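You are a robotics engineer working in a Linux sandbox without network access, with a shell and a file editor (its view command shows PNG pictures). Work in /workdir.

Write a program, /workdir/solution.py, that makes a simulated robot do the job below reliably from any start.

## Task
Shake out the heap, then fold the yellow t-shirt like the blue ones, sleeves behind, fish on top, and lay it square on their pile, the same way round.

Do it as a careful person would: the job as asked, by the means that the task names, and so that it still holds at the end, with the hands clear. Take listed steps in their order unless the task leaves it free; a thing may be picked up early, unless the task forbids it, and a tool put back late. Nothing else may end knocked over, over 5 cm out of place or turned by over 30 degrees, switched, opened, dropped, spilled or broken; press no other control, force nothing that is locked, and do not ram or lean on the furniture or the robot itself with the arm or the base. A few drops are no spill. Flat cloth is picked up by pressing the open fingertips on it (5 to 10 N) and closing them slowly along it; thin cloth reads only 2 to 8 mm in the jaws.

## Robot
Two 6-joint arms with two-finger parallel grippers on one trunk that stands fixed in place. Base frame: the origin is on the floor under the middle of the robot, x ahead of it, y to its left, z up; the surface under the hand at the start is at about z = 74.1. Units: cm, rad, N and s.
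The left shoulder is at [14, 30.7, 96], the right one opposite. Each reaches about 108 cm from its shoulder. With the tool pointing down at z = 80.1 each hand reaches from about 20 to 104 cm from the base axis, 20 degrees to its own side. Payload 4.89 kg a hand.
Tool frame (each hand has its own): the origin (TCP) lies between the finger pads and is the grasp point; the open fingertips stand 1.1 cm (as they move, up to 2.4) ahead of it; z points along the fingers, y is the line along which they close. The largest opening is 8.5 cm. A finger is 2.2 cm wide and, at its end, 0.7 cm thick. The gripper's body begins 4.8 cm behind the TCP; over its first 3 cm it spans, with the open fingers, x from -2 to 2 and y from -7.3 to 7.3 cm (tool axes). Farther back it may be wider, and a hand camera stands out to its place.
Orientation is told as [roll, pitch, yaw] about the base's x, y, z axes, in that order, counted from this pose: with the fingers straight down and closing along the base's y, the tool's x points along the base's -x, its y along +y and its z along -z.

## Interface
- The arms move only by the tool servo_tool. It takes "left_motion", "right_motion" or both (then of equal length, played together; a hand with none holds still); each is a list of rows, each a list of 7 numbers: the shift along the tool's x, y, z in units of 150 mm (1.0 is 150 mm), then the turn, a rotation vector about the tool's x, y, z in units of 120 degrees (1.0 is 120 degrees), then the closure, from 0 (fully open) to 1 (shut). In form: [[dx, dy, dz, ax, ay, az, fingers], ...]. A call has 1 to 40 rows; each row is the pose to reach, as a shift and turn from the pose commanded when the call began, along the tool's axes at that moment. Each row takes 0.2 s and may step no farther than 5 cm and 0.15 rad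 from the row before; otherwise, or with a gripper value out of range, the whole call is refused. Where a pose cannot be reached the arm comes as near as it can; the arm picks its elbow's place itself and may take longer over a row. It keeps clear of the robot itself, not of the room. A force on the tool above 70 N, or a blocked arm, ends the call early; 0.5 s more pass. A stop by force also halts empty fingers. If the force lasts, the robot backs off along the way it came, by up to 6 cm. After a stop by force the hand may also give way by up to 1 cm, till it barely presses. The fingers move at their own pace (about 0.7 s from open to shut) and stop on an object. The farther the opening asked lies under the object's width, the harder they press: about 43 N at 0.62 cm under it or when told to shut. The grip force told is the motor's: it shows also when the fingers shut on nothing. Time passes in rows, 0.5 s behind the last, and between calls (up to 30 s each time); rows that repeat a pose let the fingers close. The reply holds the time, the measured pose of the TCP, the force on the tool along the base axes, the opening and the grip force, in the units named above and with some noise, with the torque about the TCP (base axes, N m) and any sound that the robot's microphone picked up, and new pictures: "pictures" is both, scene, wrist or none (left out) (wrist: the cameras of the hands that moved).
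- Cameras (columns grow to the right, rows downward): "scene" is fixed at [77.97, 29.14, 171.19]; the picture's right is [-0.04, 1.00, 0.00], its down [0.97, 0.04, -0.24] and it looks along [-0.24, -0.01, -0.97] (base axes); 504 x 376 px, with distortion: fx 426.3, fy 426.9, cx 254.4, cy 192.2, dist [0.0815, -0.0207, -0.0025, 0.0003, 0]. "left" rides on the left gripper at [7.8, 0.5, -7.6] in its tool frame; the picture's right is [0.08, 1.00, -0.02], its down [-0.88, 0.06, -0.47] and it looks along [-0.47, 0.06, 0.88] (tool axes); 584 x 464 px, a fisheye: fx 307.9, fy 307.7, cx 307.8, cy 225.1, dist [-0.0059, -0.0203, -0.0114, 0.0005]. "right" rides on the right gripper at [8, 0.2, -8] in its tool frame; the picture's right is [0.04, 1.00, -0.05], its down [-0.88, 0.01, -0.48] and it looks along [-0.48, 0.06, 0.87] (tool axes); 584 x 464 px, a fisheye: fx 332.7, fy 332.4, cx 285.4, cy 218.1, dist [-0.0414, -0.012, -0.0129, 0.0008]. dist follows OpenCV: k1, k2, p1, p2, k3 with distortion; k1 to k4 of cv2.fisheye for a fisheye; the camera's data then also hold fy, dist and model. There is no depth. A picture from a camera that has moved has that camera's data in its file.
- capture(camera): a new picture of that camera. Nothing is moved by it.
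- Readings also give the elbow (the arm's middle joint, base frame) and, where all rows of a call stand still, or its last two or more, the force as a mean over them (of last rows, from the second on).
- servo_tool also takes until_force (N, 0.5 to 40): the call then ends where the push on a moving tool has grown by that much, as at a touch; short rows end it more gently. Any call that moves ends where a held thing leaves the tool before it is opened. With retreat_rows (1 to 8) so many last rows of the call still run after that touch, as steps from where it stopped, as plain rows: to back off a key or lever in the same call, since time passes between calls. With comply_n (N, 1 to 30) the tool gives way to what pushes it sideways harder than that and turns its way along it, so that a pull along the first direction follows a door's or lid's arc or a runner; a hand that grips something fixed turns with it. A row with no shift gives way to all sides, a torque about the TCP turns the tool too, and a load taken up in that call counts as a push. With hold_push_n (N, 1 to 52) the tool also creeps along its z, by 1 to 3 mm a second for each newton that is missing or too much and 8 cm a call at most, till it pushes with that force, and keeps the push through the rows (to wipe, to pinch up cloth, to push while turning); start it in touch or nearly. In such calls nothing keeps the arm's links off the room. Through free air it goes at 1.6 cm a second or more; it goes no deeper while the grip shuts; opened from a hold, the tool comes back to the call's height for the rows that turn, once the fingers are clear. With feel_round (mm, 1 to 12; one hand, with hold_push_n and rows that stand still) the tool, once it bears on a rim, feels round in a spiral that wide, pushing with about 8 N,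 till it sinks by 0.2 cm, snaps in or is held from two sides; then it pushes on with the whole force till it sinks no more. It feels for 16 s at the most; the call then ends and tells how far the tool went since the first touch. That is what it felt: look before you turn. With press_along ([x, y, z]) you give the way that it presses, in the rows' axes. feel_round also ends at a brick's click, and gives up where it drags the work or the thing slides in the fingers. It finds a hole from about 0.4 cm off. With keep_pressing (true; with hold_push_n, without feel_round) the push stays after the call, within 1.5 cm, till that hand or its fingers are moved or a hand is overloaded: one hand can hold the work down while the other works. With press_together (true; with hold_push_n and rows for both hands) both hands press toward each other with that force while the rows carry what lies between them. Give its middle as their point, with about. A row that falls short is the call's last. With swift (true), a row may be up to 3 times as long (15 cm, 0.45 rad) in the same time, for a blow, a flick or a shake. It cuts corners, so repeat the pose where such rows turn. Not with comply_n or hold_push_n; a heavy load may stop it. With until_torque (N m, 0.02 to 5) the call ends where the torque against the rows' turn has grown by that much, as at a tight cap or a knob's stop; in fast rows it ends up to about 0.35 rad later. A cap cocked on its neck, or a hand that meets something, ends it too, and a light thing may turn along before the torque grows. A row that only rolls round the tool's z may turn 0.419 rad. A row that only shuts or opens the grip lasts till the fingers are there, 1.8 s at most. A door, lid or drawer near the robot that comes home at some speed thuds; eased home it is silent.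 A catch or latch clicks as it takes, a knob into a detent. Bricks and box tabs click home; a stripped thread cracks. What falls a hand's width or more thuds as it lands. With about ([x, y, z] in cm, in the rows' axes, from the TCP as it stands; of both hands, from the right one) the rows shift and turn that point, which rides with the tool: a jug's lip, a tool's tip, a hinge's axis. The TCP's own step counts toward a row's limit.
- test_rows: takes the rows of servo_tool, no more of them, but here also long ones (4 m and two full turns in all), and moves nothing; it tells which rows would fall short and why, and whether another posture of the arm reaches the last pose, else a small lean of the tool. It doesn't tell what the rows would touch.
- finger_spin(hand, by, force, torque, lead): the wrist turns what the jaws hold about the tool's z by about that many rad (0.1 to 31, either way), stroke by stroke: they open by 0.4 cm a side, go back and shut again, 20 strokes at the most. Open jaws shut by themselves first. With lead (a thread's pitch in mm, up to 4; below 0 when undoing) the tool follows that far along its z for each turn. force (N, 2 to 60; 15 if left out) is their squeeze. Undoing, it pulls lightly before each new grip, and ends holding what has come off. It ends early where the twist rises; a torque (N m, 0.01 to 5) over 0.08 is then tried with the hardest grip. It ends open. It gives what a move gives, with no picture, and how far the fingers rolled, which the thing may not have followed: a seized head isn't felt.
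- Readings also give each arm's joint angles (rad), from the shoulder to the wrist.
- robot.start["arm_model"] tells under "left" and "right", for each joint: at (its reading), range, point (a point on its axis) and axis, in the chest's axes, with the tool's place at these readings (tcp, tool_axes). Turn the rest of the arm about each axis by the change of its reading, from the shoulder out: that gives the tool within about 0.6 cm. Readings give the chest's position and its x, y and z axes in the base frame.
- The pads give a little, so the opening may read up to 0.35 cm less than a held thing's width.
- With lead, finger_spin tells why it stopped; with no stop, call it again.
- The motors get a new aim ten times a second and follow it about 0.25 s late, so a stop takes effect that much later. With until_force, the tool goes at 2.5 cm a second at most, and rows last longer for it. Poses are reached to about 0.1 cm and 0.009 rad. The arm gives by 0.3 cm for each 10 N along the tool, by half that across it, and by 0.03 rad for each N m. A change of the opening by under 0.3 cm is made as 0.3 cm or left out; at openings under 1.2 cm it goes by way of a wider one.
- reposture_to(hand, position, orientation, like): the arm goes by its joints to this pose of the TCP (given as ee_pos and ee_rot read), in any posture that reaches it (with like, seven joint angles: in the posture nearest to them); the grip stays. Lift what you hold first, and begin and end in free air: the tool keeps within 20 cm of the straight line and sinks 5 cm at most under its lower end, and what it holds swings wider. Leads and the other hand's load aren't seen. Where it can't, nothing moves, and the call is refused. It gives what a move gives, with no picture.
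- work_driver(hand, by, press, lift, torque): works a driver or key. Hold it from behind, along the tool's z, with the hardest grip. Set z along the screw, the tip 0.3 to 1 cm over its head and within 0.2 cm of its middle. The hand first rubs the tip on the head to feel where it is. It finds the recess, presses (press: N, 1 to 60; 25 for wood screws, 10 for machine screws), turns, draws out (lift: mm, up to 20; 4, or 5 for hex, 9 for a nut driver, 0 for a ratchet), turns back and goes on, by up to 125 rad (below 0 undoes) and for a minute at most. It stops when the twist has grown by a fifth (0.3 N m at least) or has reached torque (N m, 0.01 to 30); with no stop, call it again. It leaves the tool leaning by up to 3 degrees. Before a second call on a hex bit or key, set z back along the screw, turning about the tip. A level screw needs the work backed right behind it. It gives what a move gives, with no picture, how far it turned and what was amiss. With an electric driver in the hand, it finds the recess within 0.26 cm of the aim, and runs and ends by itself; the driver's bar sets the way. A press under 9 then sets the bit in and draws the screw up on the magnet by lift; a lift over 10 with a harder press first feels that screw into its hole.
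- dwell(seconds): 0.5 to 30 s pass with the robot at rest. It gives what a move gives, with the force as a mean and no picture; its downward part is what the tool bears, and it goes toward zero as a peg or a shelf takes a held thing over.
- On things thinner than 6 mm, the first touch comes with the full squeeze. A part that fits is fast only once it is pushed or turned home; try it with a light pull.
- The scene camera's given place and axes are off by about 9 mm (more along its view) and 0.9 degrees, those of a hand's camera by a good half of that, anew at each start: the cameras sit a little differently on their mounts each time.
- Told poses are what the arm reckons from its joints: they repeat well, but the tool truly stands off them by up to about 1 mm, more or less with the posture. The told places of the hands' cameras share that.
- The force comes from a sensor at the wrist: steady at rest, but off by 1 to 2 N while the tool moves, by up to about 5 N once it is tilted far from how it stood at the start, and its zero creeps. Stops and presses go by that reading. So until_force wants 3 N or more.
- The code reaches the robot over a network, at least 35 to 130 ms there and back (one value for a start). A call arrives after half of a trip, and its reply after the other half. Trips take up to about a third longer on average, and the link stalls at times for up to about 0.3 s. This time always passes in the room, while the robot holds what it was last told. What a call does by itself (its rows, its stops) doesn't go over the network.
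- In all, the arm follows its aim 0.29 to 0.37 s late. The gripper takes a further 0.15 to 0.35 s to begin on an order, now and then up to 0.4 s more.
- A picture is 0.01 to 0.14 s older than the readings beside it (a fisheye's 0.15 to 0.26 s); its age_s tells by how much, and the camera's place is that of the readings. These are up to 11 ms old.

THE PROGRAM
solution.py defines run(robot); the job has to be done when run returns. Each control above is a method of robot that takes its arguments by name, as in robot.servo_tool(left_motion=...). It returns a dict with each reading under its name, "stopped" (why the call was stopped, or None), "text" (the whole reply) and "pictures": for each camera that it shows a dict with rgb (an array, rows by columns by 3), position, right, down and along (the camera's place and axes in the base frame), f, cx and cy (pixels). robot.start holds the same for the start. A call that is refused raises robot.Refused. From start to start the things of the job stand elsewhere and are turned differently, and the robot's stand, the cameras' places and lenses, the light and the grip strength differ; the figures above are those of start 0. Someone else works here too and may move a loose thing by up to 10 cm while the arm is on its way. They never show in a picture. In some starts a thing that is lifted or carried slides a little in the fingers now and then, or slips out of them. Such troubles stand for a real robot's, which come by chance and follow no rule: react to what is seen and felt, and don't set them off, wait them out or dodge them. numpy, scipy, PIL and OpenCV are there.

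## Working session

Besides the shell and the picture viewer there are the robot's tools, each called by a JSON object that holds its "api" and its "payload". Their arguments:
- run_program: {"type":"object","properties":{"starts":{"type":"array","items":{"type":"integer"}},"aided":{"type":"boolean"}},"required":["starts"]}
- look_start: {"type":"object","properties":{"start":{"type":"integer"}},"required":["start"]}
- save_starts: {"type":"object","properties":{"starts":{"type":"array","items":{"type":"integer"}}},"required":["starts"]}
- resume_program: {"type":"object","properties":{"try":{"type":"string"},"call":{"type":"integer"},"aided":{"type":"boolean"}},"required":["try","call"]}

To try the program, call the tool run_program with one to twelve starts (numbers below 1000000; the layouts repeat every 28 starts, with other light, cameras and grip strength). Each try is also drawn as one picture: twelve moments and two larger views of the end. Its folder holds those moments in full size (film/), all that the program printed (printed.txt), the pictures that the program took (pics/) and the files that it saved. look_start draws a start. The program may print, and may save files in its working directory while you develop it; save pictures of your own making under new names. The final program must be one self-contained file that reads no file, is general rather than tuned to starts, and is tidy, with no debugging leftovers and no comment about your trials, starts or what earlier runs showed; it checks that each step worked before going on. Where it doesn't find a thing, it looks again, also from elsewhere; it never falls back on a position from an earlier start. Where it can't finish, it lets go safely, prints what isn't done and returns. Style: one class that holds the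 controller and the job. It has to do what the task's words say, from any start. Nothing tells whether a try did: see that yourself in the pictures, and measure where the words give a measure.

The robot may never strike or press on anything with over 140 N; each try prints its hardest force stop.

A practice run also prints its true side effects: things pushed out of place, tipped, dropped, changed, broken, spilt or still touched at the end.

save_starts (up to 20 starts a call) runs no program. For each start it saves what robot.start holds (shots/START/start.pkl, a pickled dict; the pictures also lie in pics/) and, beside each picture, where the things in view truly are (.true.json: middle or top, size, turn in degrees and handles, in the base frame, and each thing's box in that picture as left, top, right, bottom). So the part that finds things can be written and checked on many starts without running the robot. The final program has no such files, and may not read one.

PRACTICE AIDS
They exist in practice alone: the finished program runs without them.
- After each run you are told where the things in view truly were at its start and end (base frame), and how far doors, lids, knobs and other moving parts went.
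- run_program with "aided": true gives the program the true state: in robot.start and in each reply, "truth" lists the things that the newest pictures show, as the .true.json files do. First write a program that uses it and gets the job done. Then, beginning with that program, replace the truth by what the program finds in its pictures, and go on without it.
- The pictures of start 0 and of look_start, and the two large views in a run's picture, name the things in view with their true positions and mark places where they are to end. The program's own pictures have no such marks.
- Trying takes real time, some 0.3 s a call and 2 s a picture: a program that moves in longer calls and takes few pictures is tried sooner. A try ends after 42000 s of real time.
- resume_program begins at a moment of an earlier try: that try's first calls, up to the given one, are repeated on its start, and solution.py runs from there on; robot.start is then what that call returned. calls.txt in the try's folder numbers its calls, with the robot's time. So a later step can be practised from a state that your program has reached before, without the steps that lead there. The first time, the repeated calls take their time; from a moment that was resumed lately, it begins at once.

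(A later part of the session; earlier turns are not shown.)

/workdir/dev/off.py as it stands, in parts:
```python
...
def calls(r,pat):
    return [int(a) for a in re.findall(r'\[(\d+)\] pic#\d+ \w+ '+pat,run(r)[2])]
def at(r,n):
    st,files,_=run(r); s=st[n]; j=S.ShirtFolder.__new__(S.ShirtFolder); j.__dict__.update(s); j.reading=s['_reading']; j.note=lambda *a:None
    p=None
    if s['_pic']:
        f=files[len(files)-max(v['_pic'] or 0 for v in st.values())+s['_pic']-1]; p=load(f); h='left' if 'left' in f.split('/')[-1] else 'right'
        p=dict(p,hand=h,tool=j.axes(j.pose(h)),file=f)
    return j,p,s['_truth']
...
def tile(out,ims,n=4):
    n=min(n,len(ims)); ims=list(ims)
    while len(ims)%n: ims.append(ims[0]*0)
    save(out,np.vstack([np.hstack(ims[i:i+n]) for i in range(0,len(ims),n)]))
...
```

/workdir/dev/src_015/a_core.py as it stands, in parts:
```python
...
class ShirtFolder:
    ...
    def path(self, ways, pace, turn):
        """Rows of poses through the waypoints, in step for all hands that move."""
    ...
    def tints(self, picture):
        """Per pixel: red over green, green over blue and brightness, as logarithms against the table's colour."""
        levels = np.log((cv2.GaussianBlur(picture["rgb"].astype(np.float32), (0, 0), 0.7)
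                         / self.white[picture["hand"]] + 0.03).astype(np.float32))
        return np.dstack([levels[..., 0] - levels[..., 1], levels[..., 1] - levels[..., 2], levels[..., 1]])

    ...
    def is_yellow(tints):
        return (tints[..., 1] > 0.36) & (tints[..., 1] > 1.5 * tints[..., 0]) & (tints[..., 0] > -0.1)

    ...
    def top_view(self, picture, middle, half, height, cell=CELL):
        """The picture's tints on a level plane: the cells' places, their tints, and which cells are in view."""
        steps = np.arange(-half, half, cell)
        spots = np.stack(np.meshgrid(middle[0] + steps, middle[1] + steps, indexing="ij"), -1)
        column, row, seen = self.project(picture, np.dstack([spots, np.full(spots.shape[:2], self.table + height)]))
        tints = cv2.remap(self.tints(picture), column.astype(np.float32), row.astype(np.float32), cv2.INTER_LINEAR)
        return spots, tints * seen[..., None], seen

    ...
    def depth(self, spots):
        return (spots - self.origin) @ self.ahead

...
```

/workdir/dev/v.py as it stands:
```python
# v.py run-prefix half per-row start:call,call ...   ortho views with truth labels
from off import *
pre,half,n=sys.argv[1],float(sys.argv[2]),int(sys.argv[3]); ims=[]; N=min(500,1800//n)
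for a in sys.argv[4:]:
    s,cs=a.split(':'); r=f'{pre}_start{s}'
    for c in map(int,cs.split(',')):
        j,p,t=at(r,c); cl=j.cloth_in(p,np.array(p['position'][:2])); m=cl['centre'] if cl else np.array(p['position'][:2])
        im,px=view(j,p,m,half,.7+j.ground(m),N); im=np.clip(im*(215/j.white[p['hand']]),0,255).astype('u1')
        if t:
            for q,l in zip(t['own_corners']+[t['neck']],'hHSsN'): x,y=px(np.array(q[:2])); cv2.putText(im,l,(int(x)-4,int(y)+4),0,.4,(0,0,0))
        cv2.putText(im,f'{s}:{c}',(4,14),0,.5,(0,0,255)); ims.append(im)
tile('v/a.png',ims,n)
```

View /workdir/v/b.png

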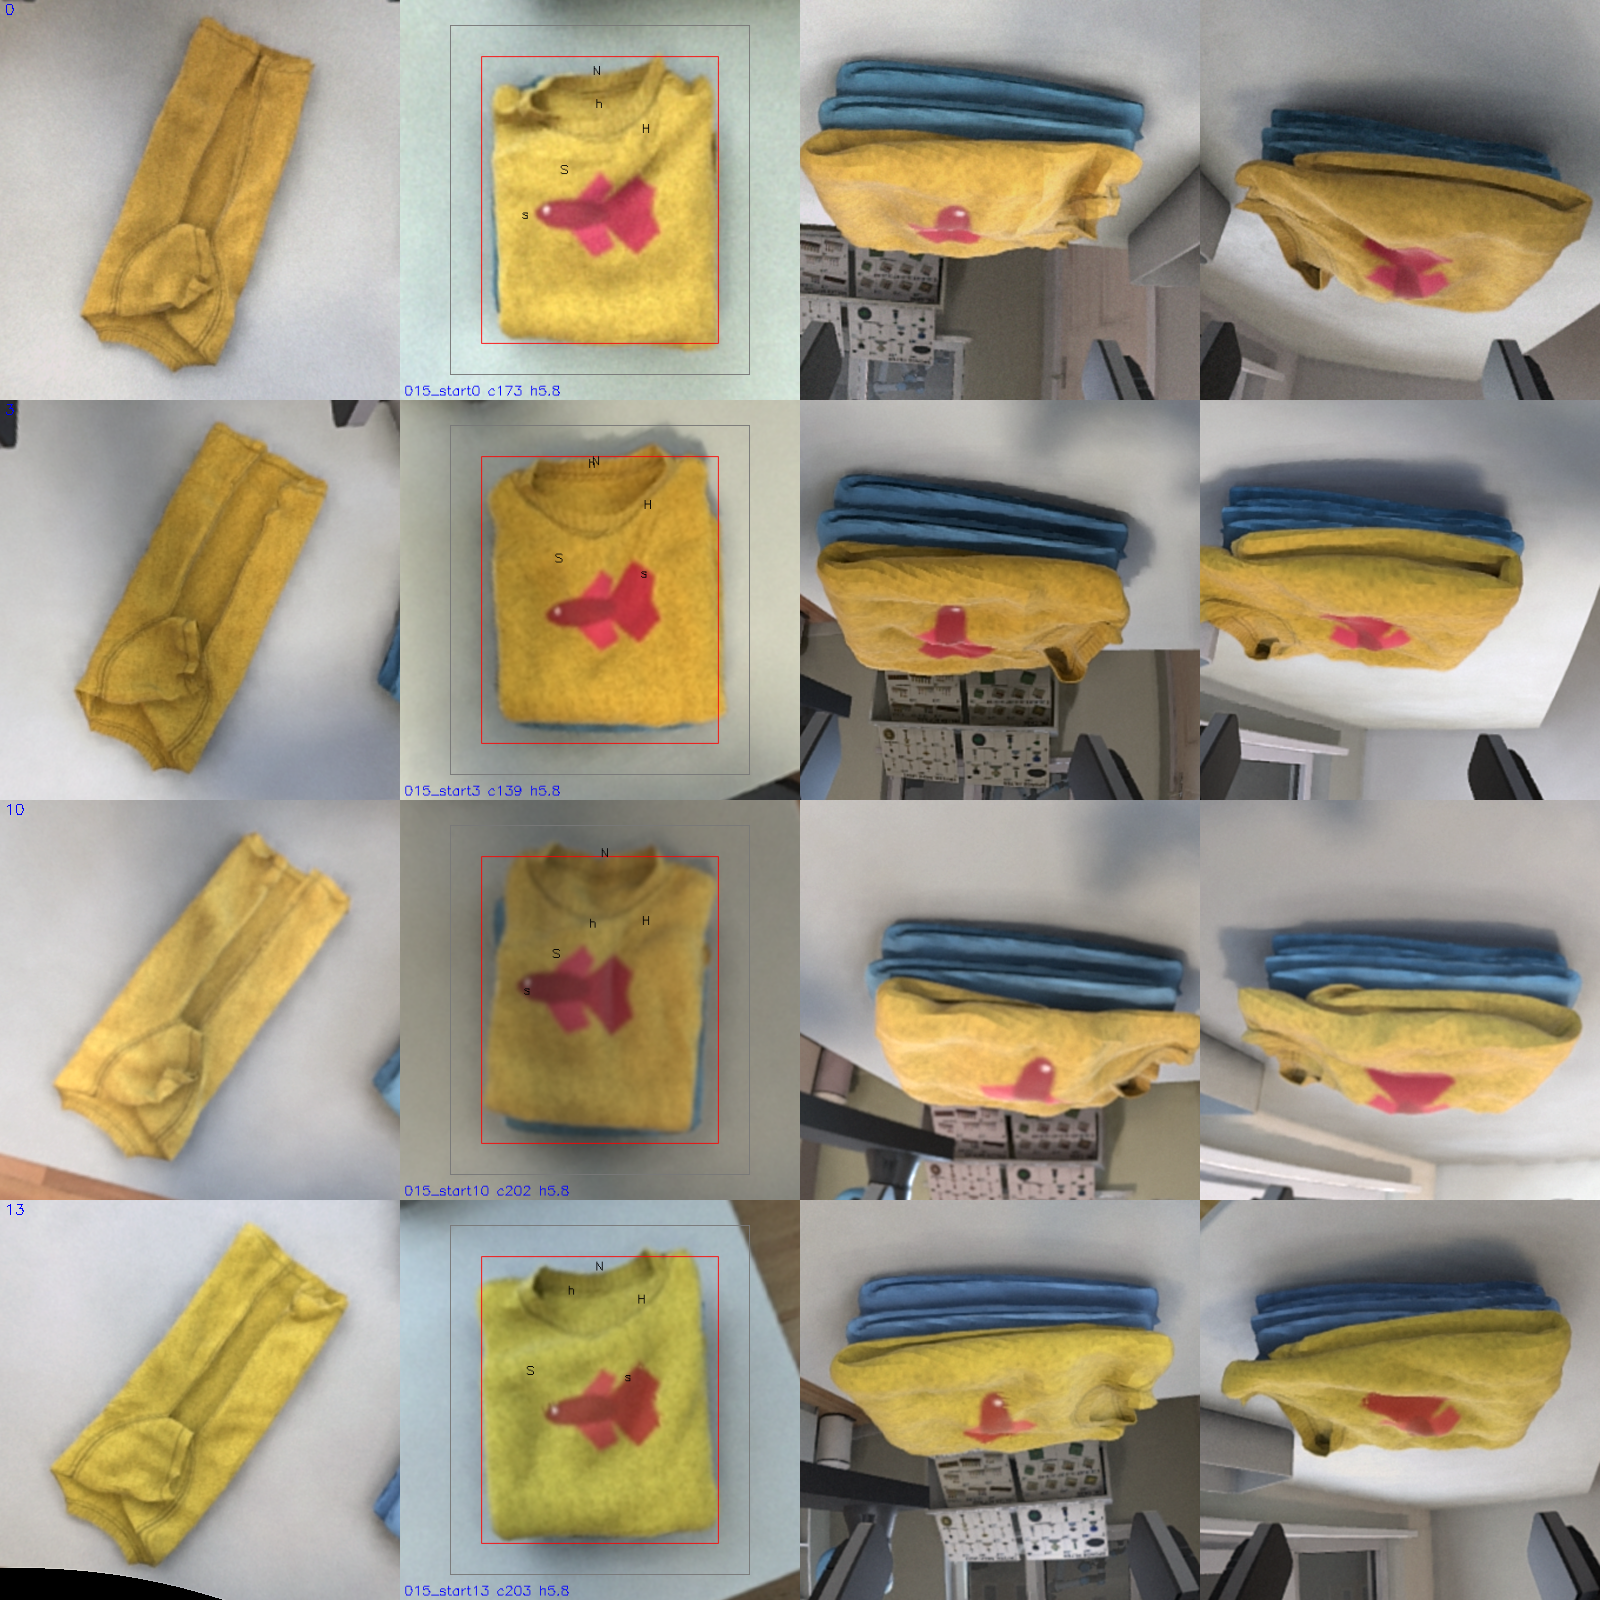

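View /workdir/v/a.png

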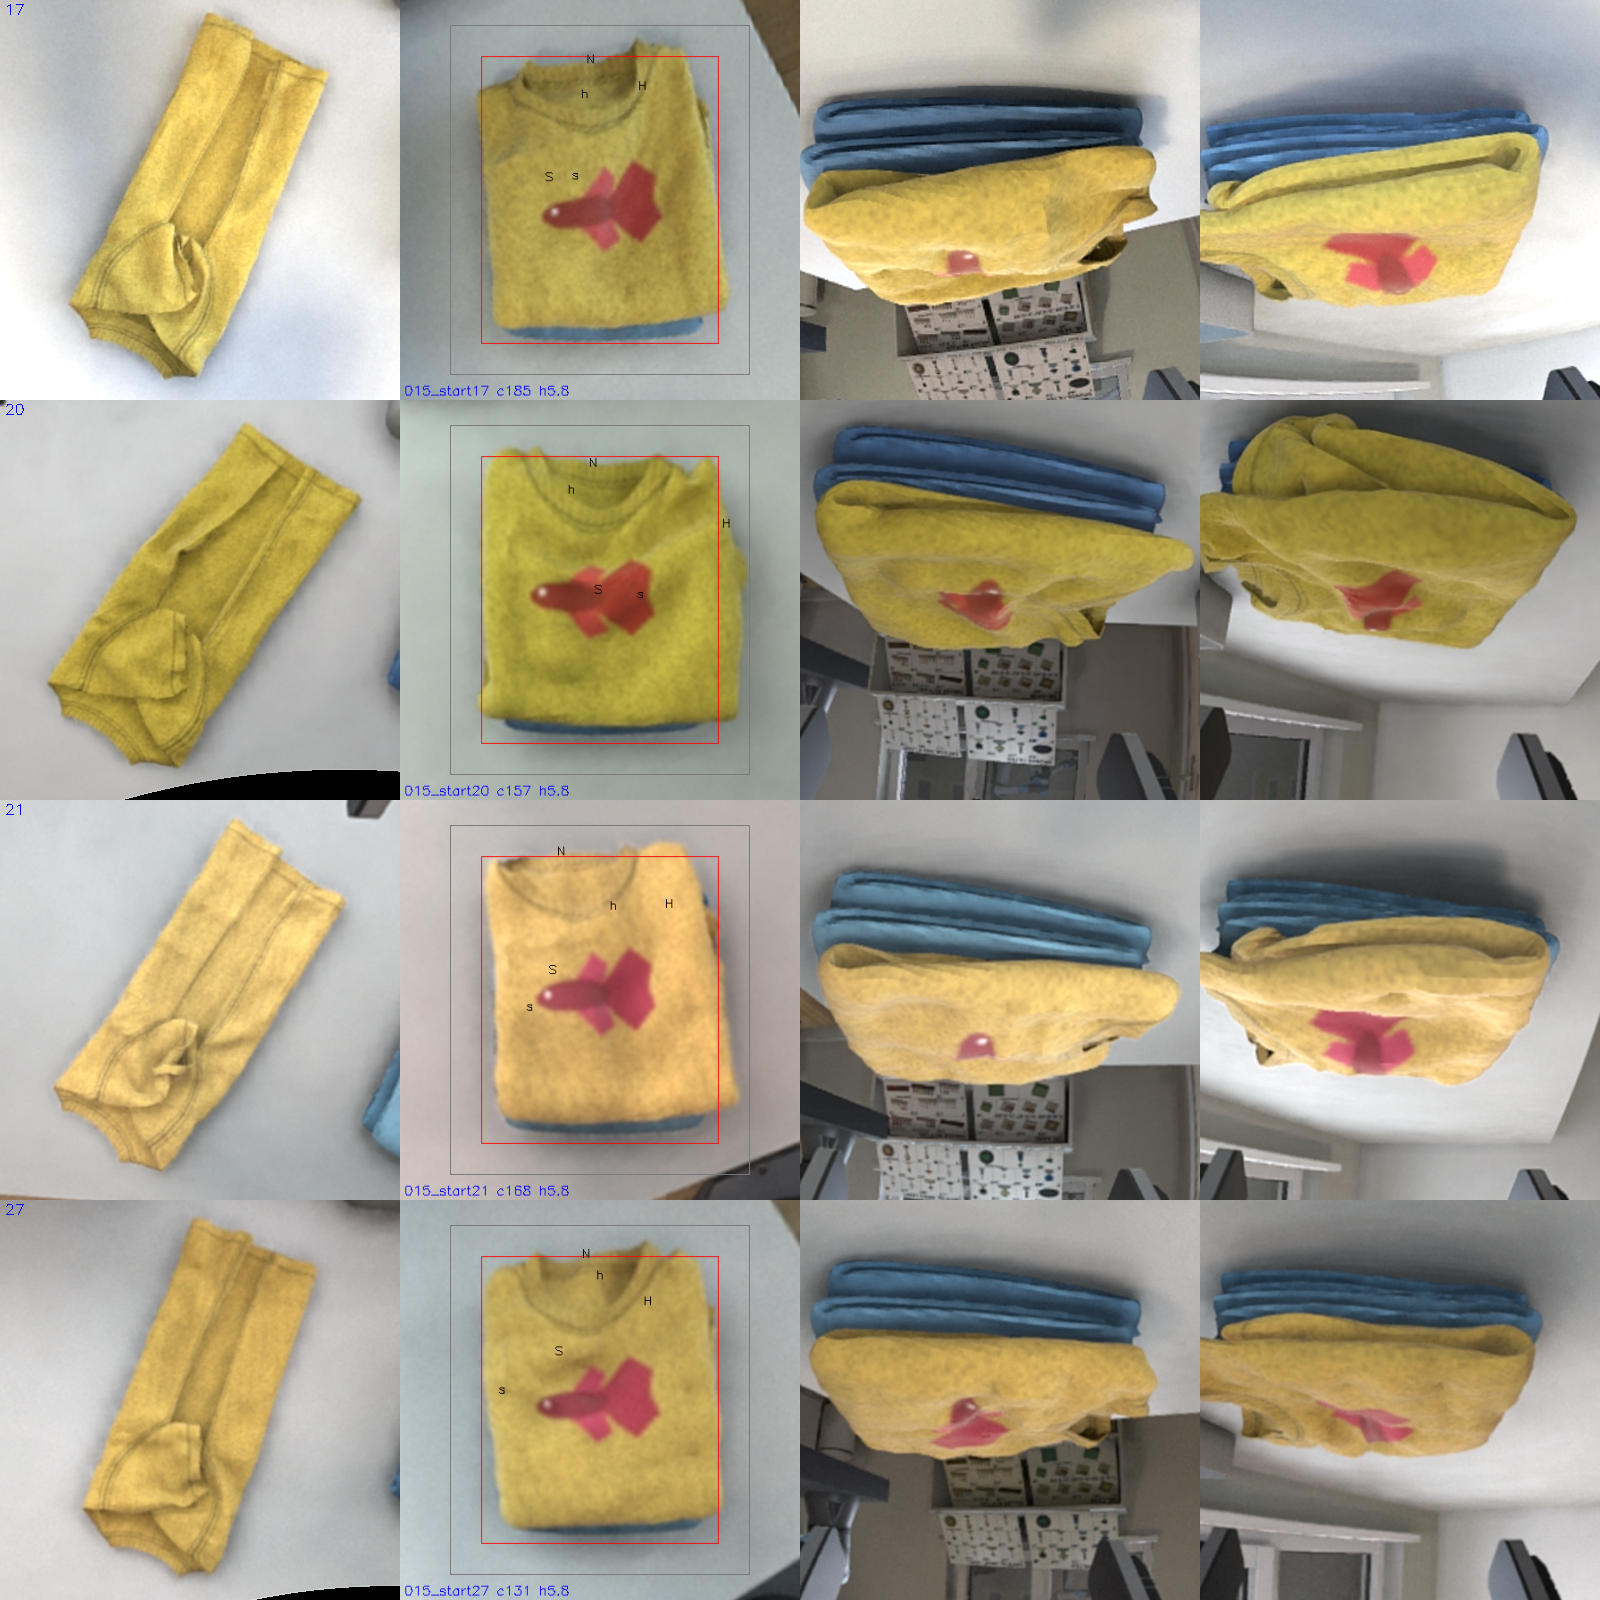

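```bash
cd /workdir && cat > /tmp/a.py <<'E'
import sys; sys.path.insert(0,'/workdir/dev')
from off import *
r='015_start20'; ims=[]
for c in (157,159,161,174):
    j,p,t=at(r,c); ti=j.tints(p); im=p['rgb'].copy(); ims.append(im)
    m=im.copy(); m[j.is_yellow(ti)]=(255,0,255); ims.append(m)
    print(c,j.white, np.percentile(ti[j.is_yellow(ti)],[10,50,90],axis=0).round(2).tolist())
tile('v/a.png',ims,2)
E
python3 /tmp/a.py
```

```text
157 {'left': array([209., 221., 212.]), 'right': array([198., 193., 191.])} [[0.12, 0.4, -1.1], [0.21, 0.5, -0.77], [0.26, 0.87, -0.25]]
159 {'left': array([209., 221., 212.]), 'right': array([198., 193., 191.])} [[0.12, 0.38, -1.22], [0.21, 0.44, -0.89], [0.25, 0.84, -0.4]]
161 {'left': array([209., 221., 212.]), 'right': array([198., 193., 191.])} [[0.12, 0.37, -1.14], [0.21, 0.43, -0.81], [0.25, 0.8, -0.34]]
174 {'left': array([209., 221., 212.]), 'right': array([198., 193., 191.])} [[0.12, 0.37, -1.14], [0.21, 0.43, -0.82], [0.25, 0.8, -0.34]]
```

View /workdir/v/a.png

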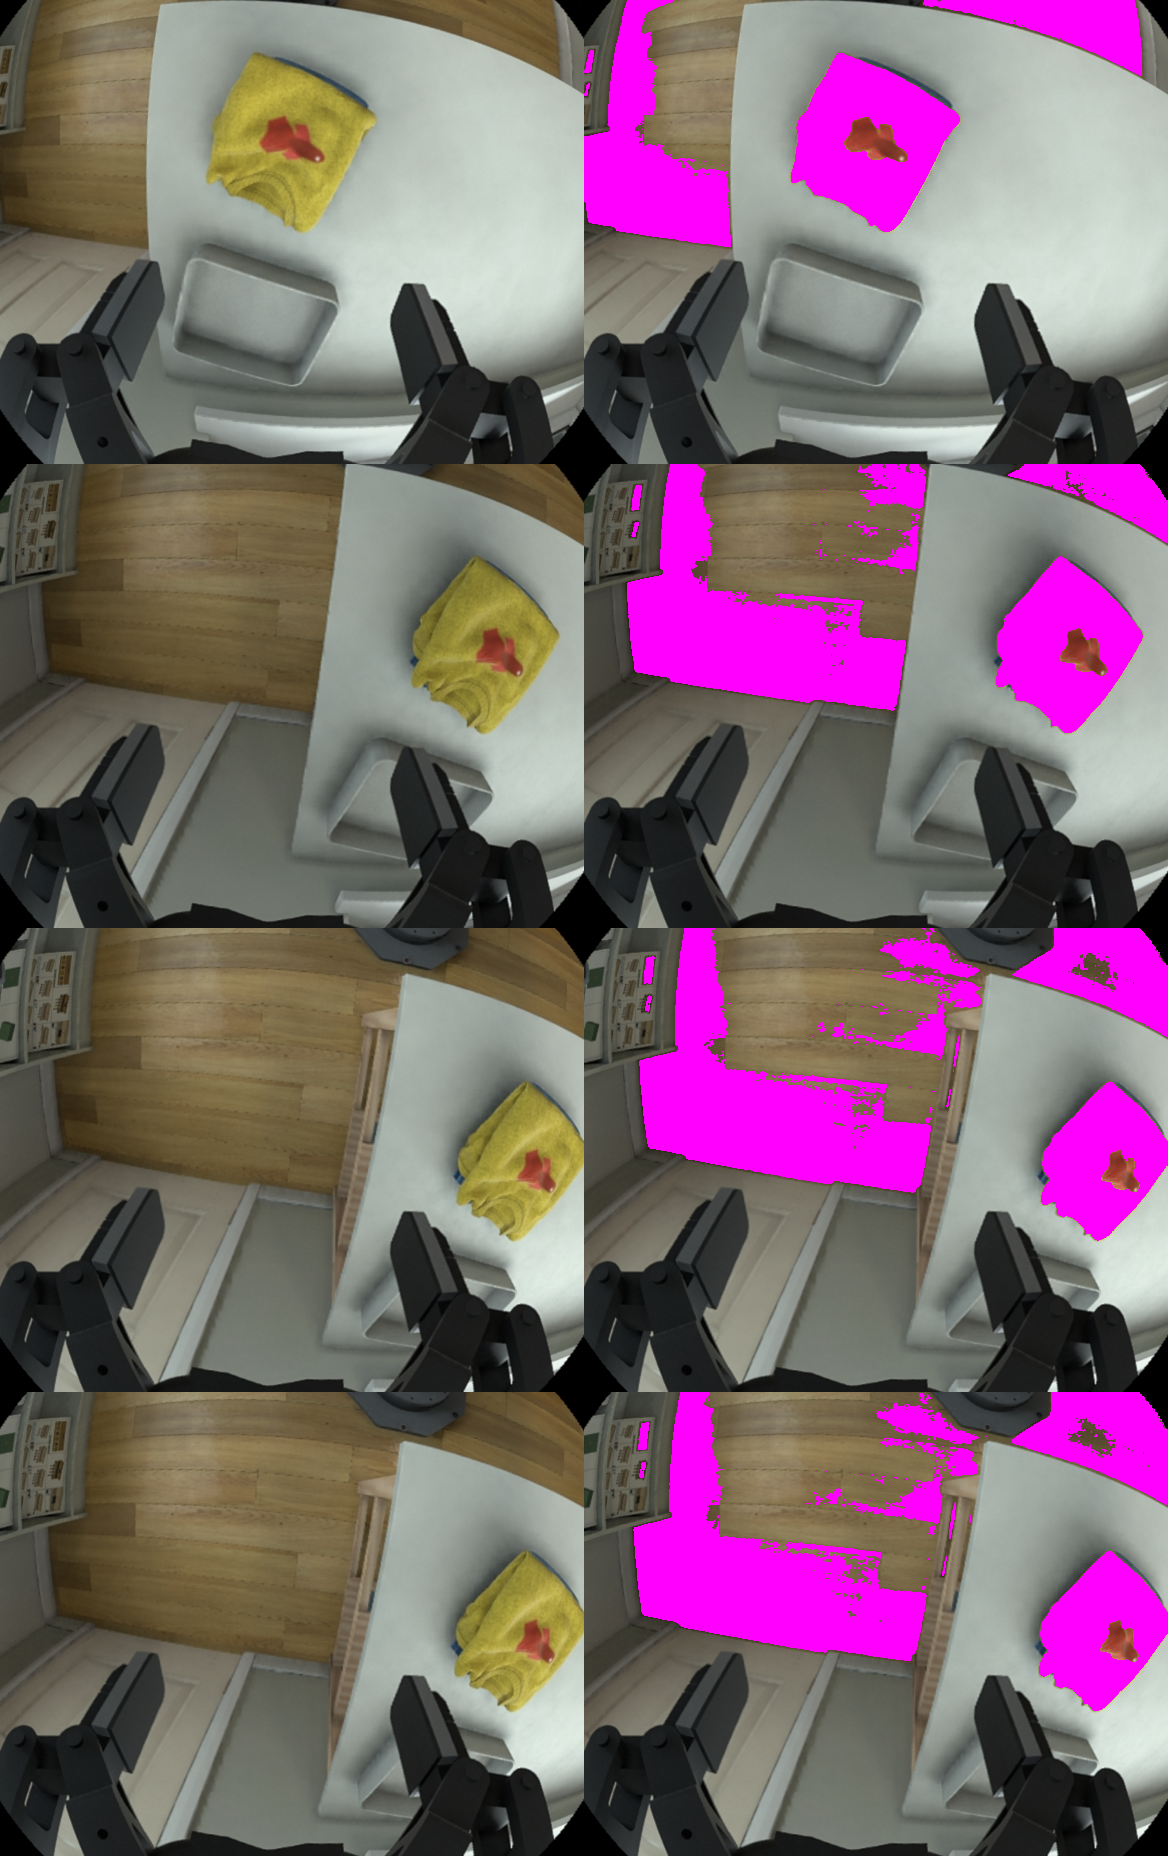

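```bash
cd /workdir && cat > /tmp/a.py <<'E'
import sys; sys.path.insert(0,'/workdir/dev')
from off import *
from scipy import ndimage
done=set()
for r in sorted(glob.glob('runs/015*'))+sorted(glob.glob('runs/010*'))+sorted(glob.glob('runs/008*')):
    s=int(r.split('start')[1])
    if s in done: continue
    done.add(s)
    try: c0=calls(r,'find_cloth')[0]
    except Exception as e: print(r,e); continue
    J,_,t=at(r,c0)
    for c in calls(r,'survey')[:2]:
        j,p,_=at(r,c); 
        sp,ti,seen=J.top_view(p,np.array(t['centre'][:2]),48,2.0)
        near=np.linalg.norm(sp-t['centre'][:2],axis=2)<9
        y=ndimage.binary_erosion(J.is_yellow(ti)&near,iterations=3)
        fl=seen&(J.depth(sp)<-3)&(ti[...,1]>.2)
        f=lambda a:np.round(a,2).tolist()
        k=ti[...,1]-ti[...,0]
        print(s,p['hand'][0],'shirt rg',f(np.percentile(ti[y][:,0],[2,50,98])),'gb',f(np.percentile(ti[y][:,1],[2,50,98])),'k',f(np.percentile(k[y],[2,50])),'| floor',*([f(np.percentile(ti[fl][:,0],[2,50])),f(np.percentile(ti[fl][:,1],[50,98])),'k',f(np.percentile(k[fl],[50,99]))] if fl.sum()>50 else []))
E
python3 /tmp/a.py
```

```text
0 l shirt rg [0.15, 0.24, 0.33] gb [0.44, 0.69, 0.85] k [0.26, 0.45] | floor [0.19, 0.25] [0.22, 0.26] k [-0.03, 0.02]
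0 r shirt rg [0.15, 0.23, 0.31] gb [0.44, 0.61, 0.7] k [0.26, 0.37] | floor [0.22, 0.25] [0.21, 0.23] k [-0.04, -0.0]
10 l shirt rg [0.11, 0.19, 0.29] gb [0.4, 0.6, 0.7] k [0.29, 0.4] | floor [0.25, 0.3] [0.25, 0.33] k [-0.04, 0.02]
10 r shirt rg [0.05, 0.11, 0.22] gb [0.4, 0.58, 0.74] k [0.33, 0.46] | floor [0.22, 0.29] [0.32, 0.38] k [0.04, 0.09]
13 l shirt rg [0.09, 0.14, 0.2] gb [0.54, 0.8, 0.97] k [0.44, 0.66] | floor [0.19, 0.29] [0.32, 0.41] k [0.03, 0.09]
13 r shirt rg [0.1, 0.14, 0.18] gb [0.59, 0.73, 0.8] k [0.47, 0.6] | floor [0.22, 0.29] [0.28, 0.33] k [-0.01, 0.04]
14 l shirt rg [0.1, 0.13, 0.19] gb [0.42, 0.53, 0.6] k [0.29, 0.4] | floor [0.22, 0.27] [0.24, 0.3] k [-0.03, 0.02]
14 r shirt rg [0.11, 0.14, 0.18] gb [0.49, 0.63, 0.77] k [0.36, 0.49] | floor [0.24, 0.31] [0.27, 0.36] k [-0.03, 0.02]
16 l shirt rg [0.11, 0.18, 0.26] gb [0.54, 0.82, 1.01] k [0.43, 0.64] | floor [0.27, 0.32] [0.21, 0.24] k [-0.1, -0.05]
16 r shirt rg [0.06, 0.12, 0.2] gb [0.6, 0.87, 1.08] k [0.52, 0.75] | floor [0.21, 0.28] [0.26, 0.3] k [-0.02, 0.03]
17 l shirt rg [0.08, 0.13, 0.22] gb [0.45, 0.61, 0.73] k [0.36, 0.48] | floor [0.15, 0.19] [0.3, 0.35] k [0.1, 0.15]
17 r shirt rg [0.08, 0.13, 0.16] gb [0.42, 0.53, 0.56] k [0.29, 0.4] | floor [0.18, 0.2] [0.23, 0.25] k [0.02, 0.05]
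20 l shirt rg [0.09, 0.13, 0.19] gb [0.59, 0.85, 1.04] k [0.49, 0.72] | floor [0.19, 0.25] [0.48, 0.54] k [0.22, 0.26]
20 r shirt rg [0.12, 0.15, 0.19] gb [0.57, 0.76, 0.88] k [0.44, 0.6] | floor [0.23, 0.27] [0.41, 0.48] k [0.13, 0.19]
21 l shirt rg [0.14, 0.18, 0.23] gb [0.41, 0.49, 0.54] k [0.24, 0.31] | floor [0.15, 0.23] [0.31, 0.38] k [0.08, 0.13]
21 r shirt rg [0.15, 0.21, 0.24] gb [0.41, 0.52, 0.55] k [0.22, 0.31] | floor [0.21, 0.28] [0.34, 0.4] k [0.06, 0.11]
26 l shirt rg [0.12, 0.21, 0.28] gb [0.44, 0.63, 0.75] k [0.28, 0.42] | floor [0.18, 0.22] [0.33, 0.42] k [0.11, 0.18]
26 r shirt rg [0.1, 0.23, 0.28] gb [0.52, 0.66, 0.74] k [0.32, 0.44] | floor [0.22, 0.26] [0.33, 0.45] k [0.07, 0.15]
27 l shirt rg [0.09, 0.17, 0.23] gb [0.44, 0.57, 0.65] k [0.29, 0.41] | floor [0.16, 0.18] [0.27, 0.29] k [0.08, 0.11]
27 r shirt rg [0.12, 0.15, 0.2] gb [0.42, 0.53, 0.6] k [0.29, 0.38] | floor [0.14, 0.19] [0.27, 0.3] k [0.08, 0.13]
3 l shirt rg [0.15, 0.24, 0.32] gb [0.56, 0.83, 1.02] k [0.39, 0.59] | floor [0.29, 0.34] [0.26, 0.3] k [-0.08, -0.03]
3 r shirt rg [0.12, 0.18, 0.28] gb [0.54, 0.75, 0.87] k [0.4, 0.56] | floor [0.25, 0.3] [0.25, 0.27] k [-0.06, -0.01]
5 l shirt rg [0.05, 0.12, 0.16] gb [0.52, 0.85, 0.97] k [0.46, 0.74] | floor [0.23, 0.26] [0.21, 0.24] k [-0.05, -0.01]
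5 r shirt rg [0.09, 0.11, 0.14] gb [0.65, 0.93, 1.02] k [0.55, 0.82] | floor [0.25, 0.29] [0.25, 0.29] k [-0.05, -0.01]
15 l shirt rg [0.15, 0.19, 0.24] gb [0.45, 0.6, 0.68] k [0.29, 0.41] | floor [0.21, 0.26] [0.27, 0.37] k [0.02, 0.06]
15 r shirt rg [0.1, 0.13, 0.18] gb [0.44, 0.56, 0.62] k [0.33, 0.43] | floor [0.17, 0.24] [0.3, 0.38] k [0.06, 0.12]
18 l shirt rg [0.1, 0.17, 0.26] gb [0.49, 0.79, 0.99] k [0.39, 0.62] | floor [0.21, 0.26] [0.25, 0.3] k [-0.01, 0.03]
18 r shirt rg [0.1, 0.16, 0.22] gb [0.48, 0.66, 0.75] k [0.35, 0.5] | floor [0.24, 0.27] [0.21, 0.23] k [-0.06, -0.01]
19 l shirt rg [0.17, 0.23, 0.34] gb [0.48, 0.71, 0.89] k [0.3, 0.48] | floor [0.22, 0.28] [0.28, 0.36] k [0.01, 0.08]
19 r shirt rg [0.17, 0.23, 0.28] gb [0.45, 0.66, 0.77] k [0.28, 0.43] | floor [0.23, 0.26] [0.25, 0.3] k [-0.01, 0.03]
2 l shirt rg [0.09, 0.13, 0.19] gb [0.7, 1.02, 1.25] k [0.59, 0.89] | floor [0.15, 0.2] [0.25, 0.32] k [0.06, 0.11]
2 r shirt rg [0.06, 0.1, 0.15] gb [0.53, 0.72, 0.83] k [0.46, 0.61] | floor [0.15, 0.19] [0.22, 0.25] k [0.03, 0.08]
6 l shirt rg [0.07, 0.12, 0.18] gb [0.55, 0.74, 0.89] k [0.46, 0.63] | floor [0.14, 0.25] [0.41, 0.52] k [0.16, 0.24]
6 r shirt rg [0.07, 0.11, 0.16] gb [0.48, 0.73, 0.81] k [0.4, 0.61] | floor [0.2, 0.27] [0.43, 0.52] k [0.16, 0.24]
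9 l shirt rg [0.03, 0.12, 0.21] gb [0.47, 0.79, 1.03] k [0.43, 0.67] | floor [0.18, 0.23] [0.23, 0.28] k [0.01, 0.04]
9 r shirt rg [-0.01, 0.12, 0.21] gb [0.51, 0.81, 0.94] k [0.49, 0.69] | floor [0.18, 0.23] [0.23, 0.26] k [-0.0, 0.03]
12 l shirt rg [0.09, 0.14, 0.19] gb [0.58, 0.87, 1.02] k [0.49, 0.73] | floor [0.19, 0.23] [0.22, 0.25] k [-0.01, 0.04]
12 r shirt rg [0.08, 0.11, 0.16] gb [0.52, 0.65, 0.75] k [0.4, 0.54] | floor
4 l shirt rg [0.09, 0.13, 0.19] gb [0.57, 0.81, 0.94] k [0.47, 0.68] | floor [0.12, 0.16] [0.24, 0.31] k [0.09, 0.13]
4 r shirt rg [0.09, 0.13, 0.17] gb [0.62, 0.81, 0.96] k [0.5, 0.68] | floor [0.13, 0.17] [0.25, 0.3] k [0.09, 0.13]
8 l shirt rg [0.06, 0.14, 0.19] gb [0.47, 0.65, 0.75] k [0.39, 0.51] | floor [0.15, 0.21] [0.3, 0.39] k [0.09, 0.16]
8 r shirt rg [0.07, 0.15, 0.21] gb [0.4, 0.55, 0.61] k [0.28, 0.39] | floor [0.17, 0.23] [0.27, 0.33] k [0.04, 0.08]
```

```bash
cd /workdir && python3 dev/v.py 015 34 5 5:79,118,165,180 0:81,96,111,128 13:79,96,111,158 26:81,130,147,162,177 16:81,98,115,162,209 10:79,134 14:109
```

```text
(no output)
```

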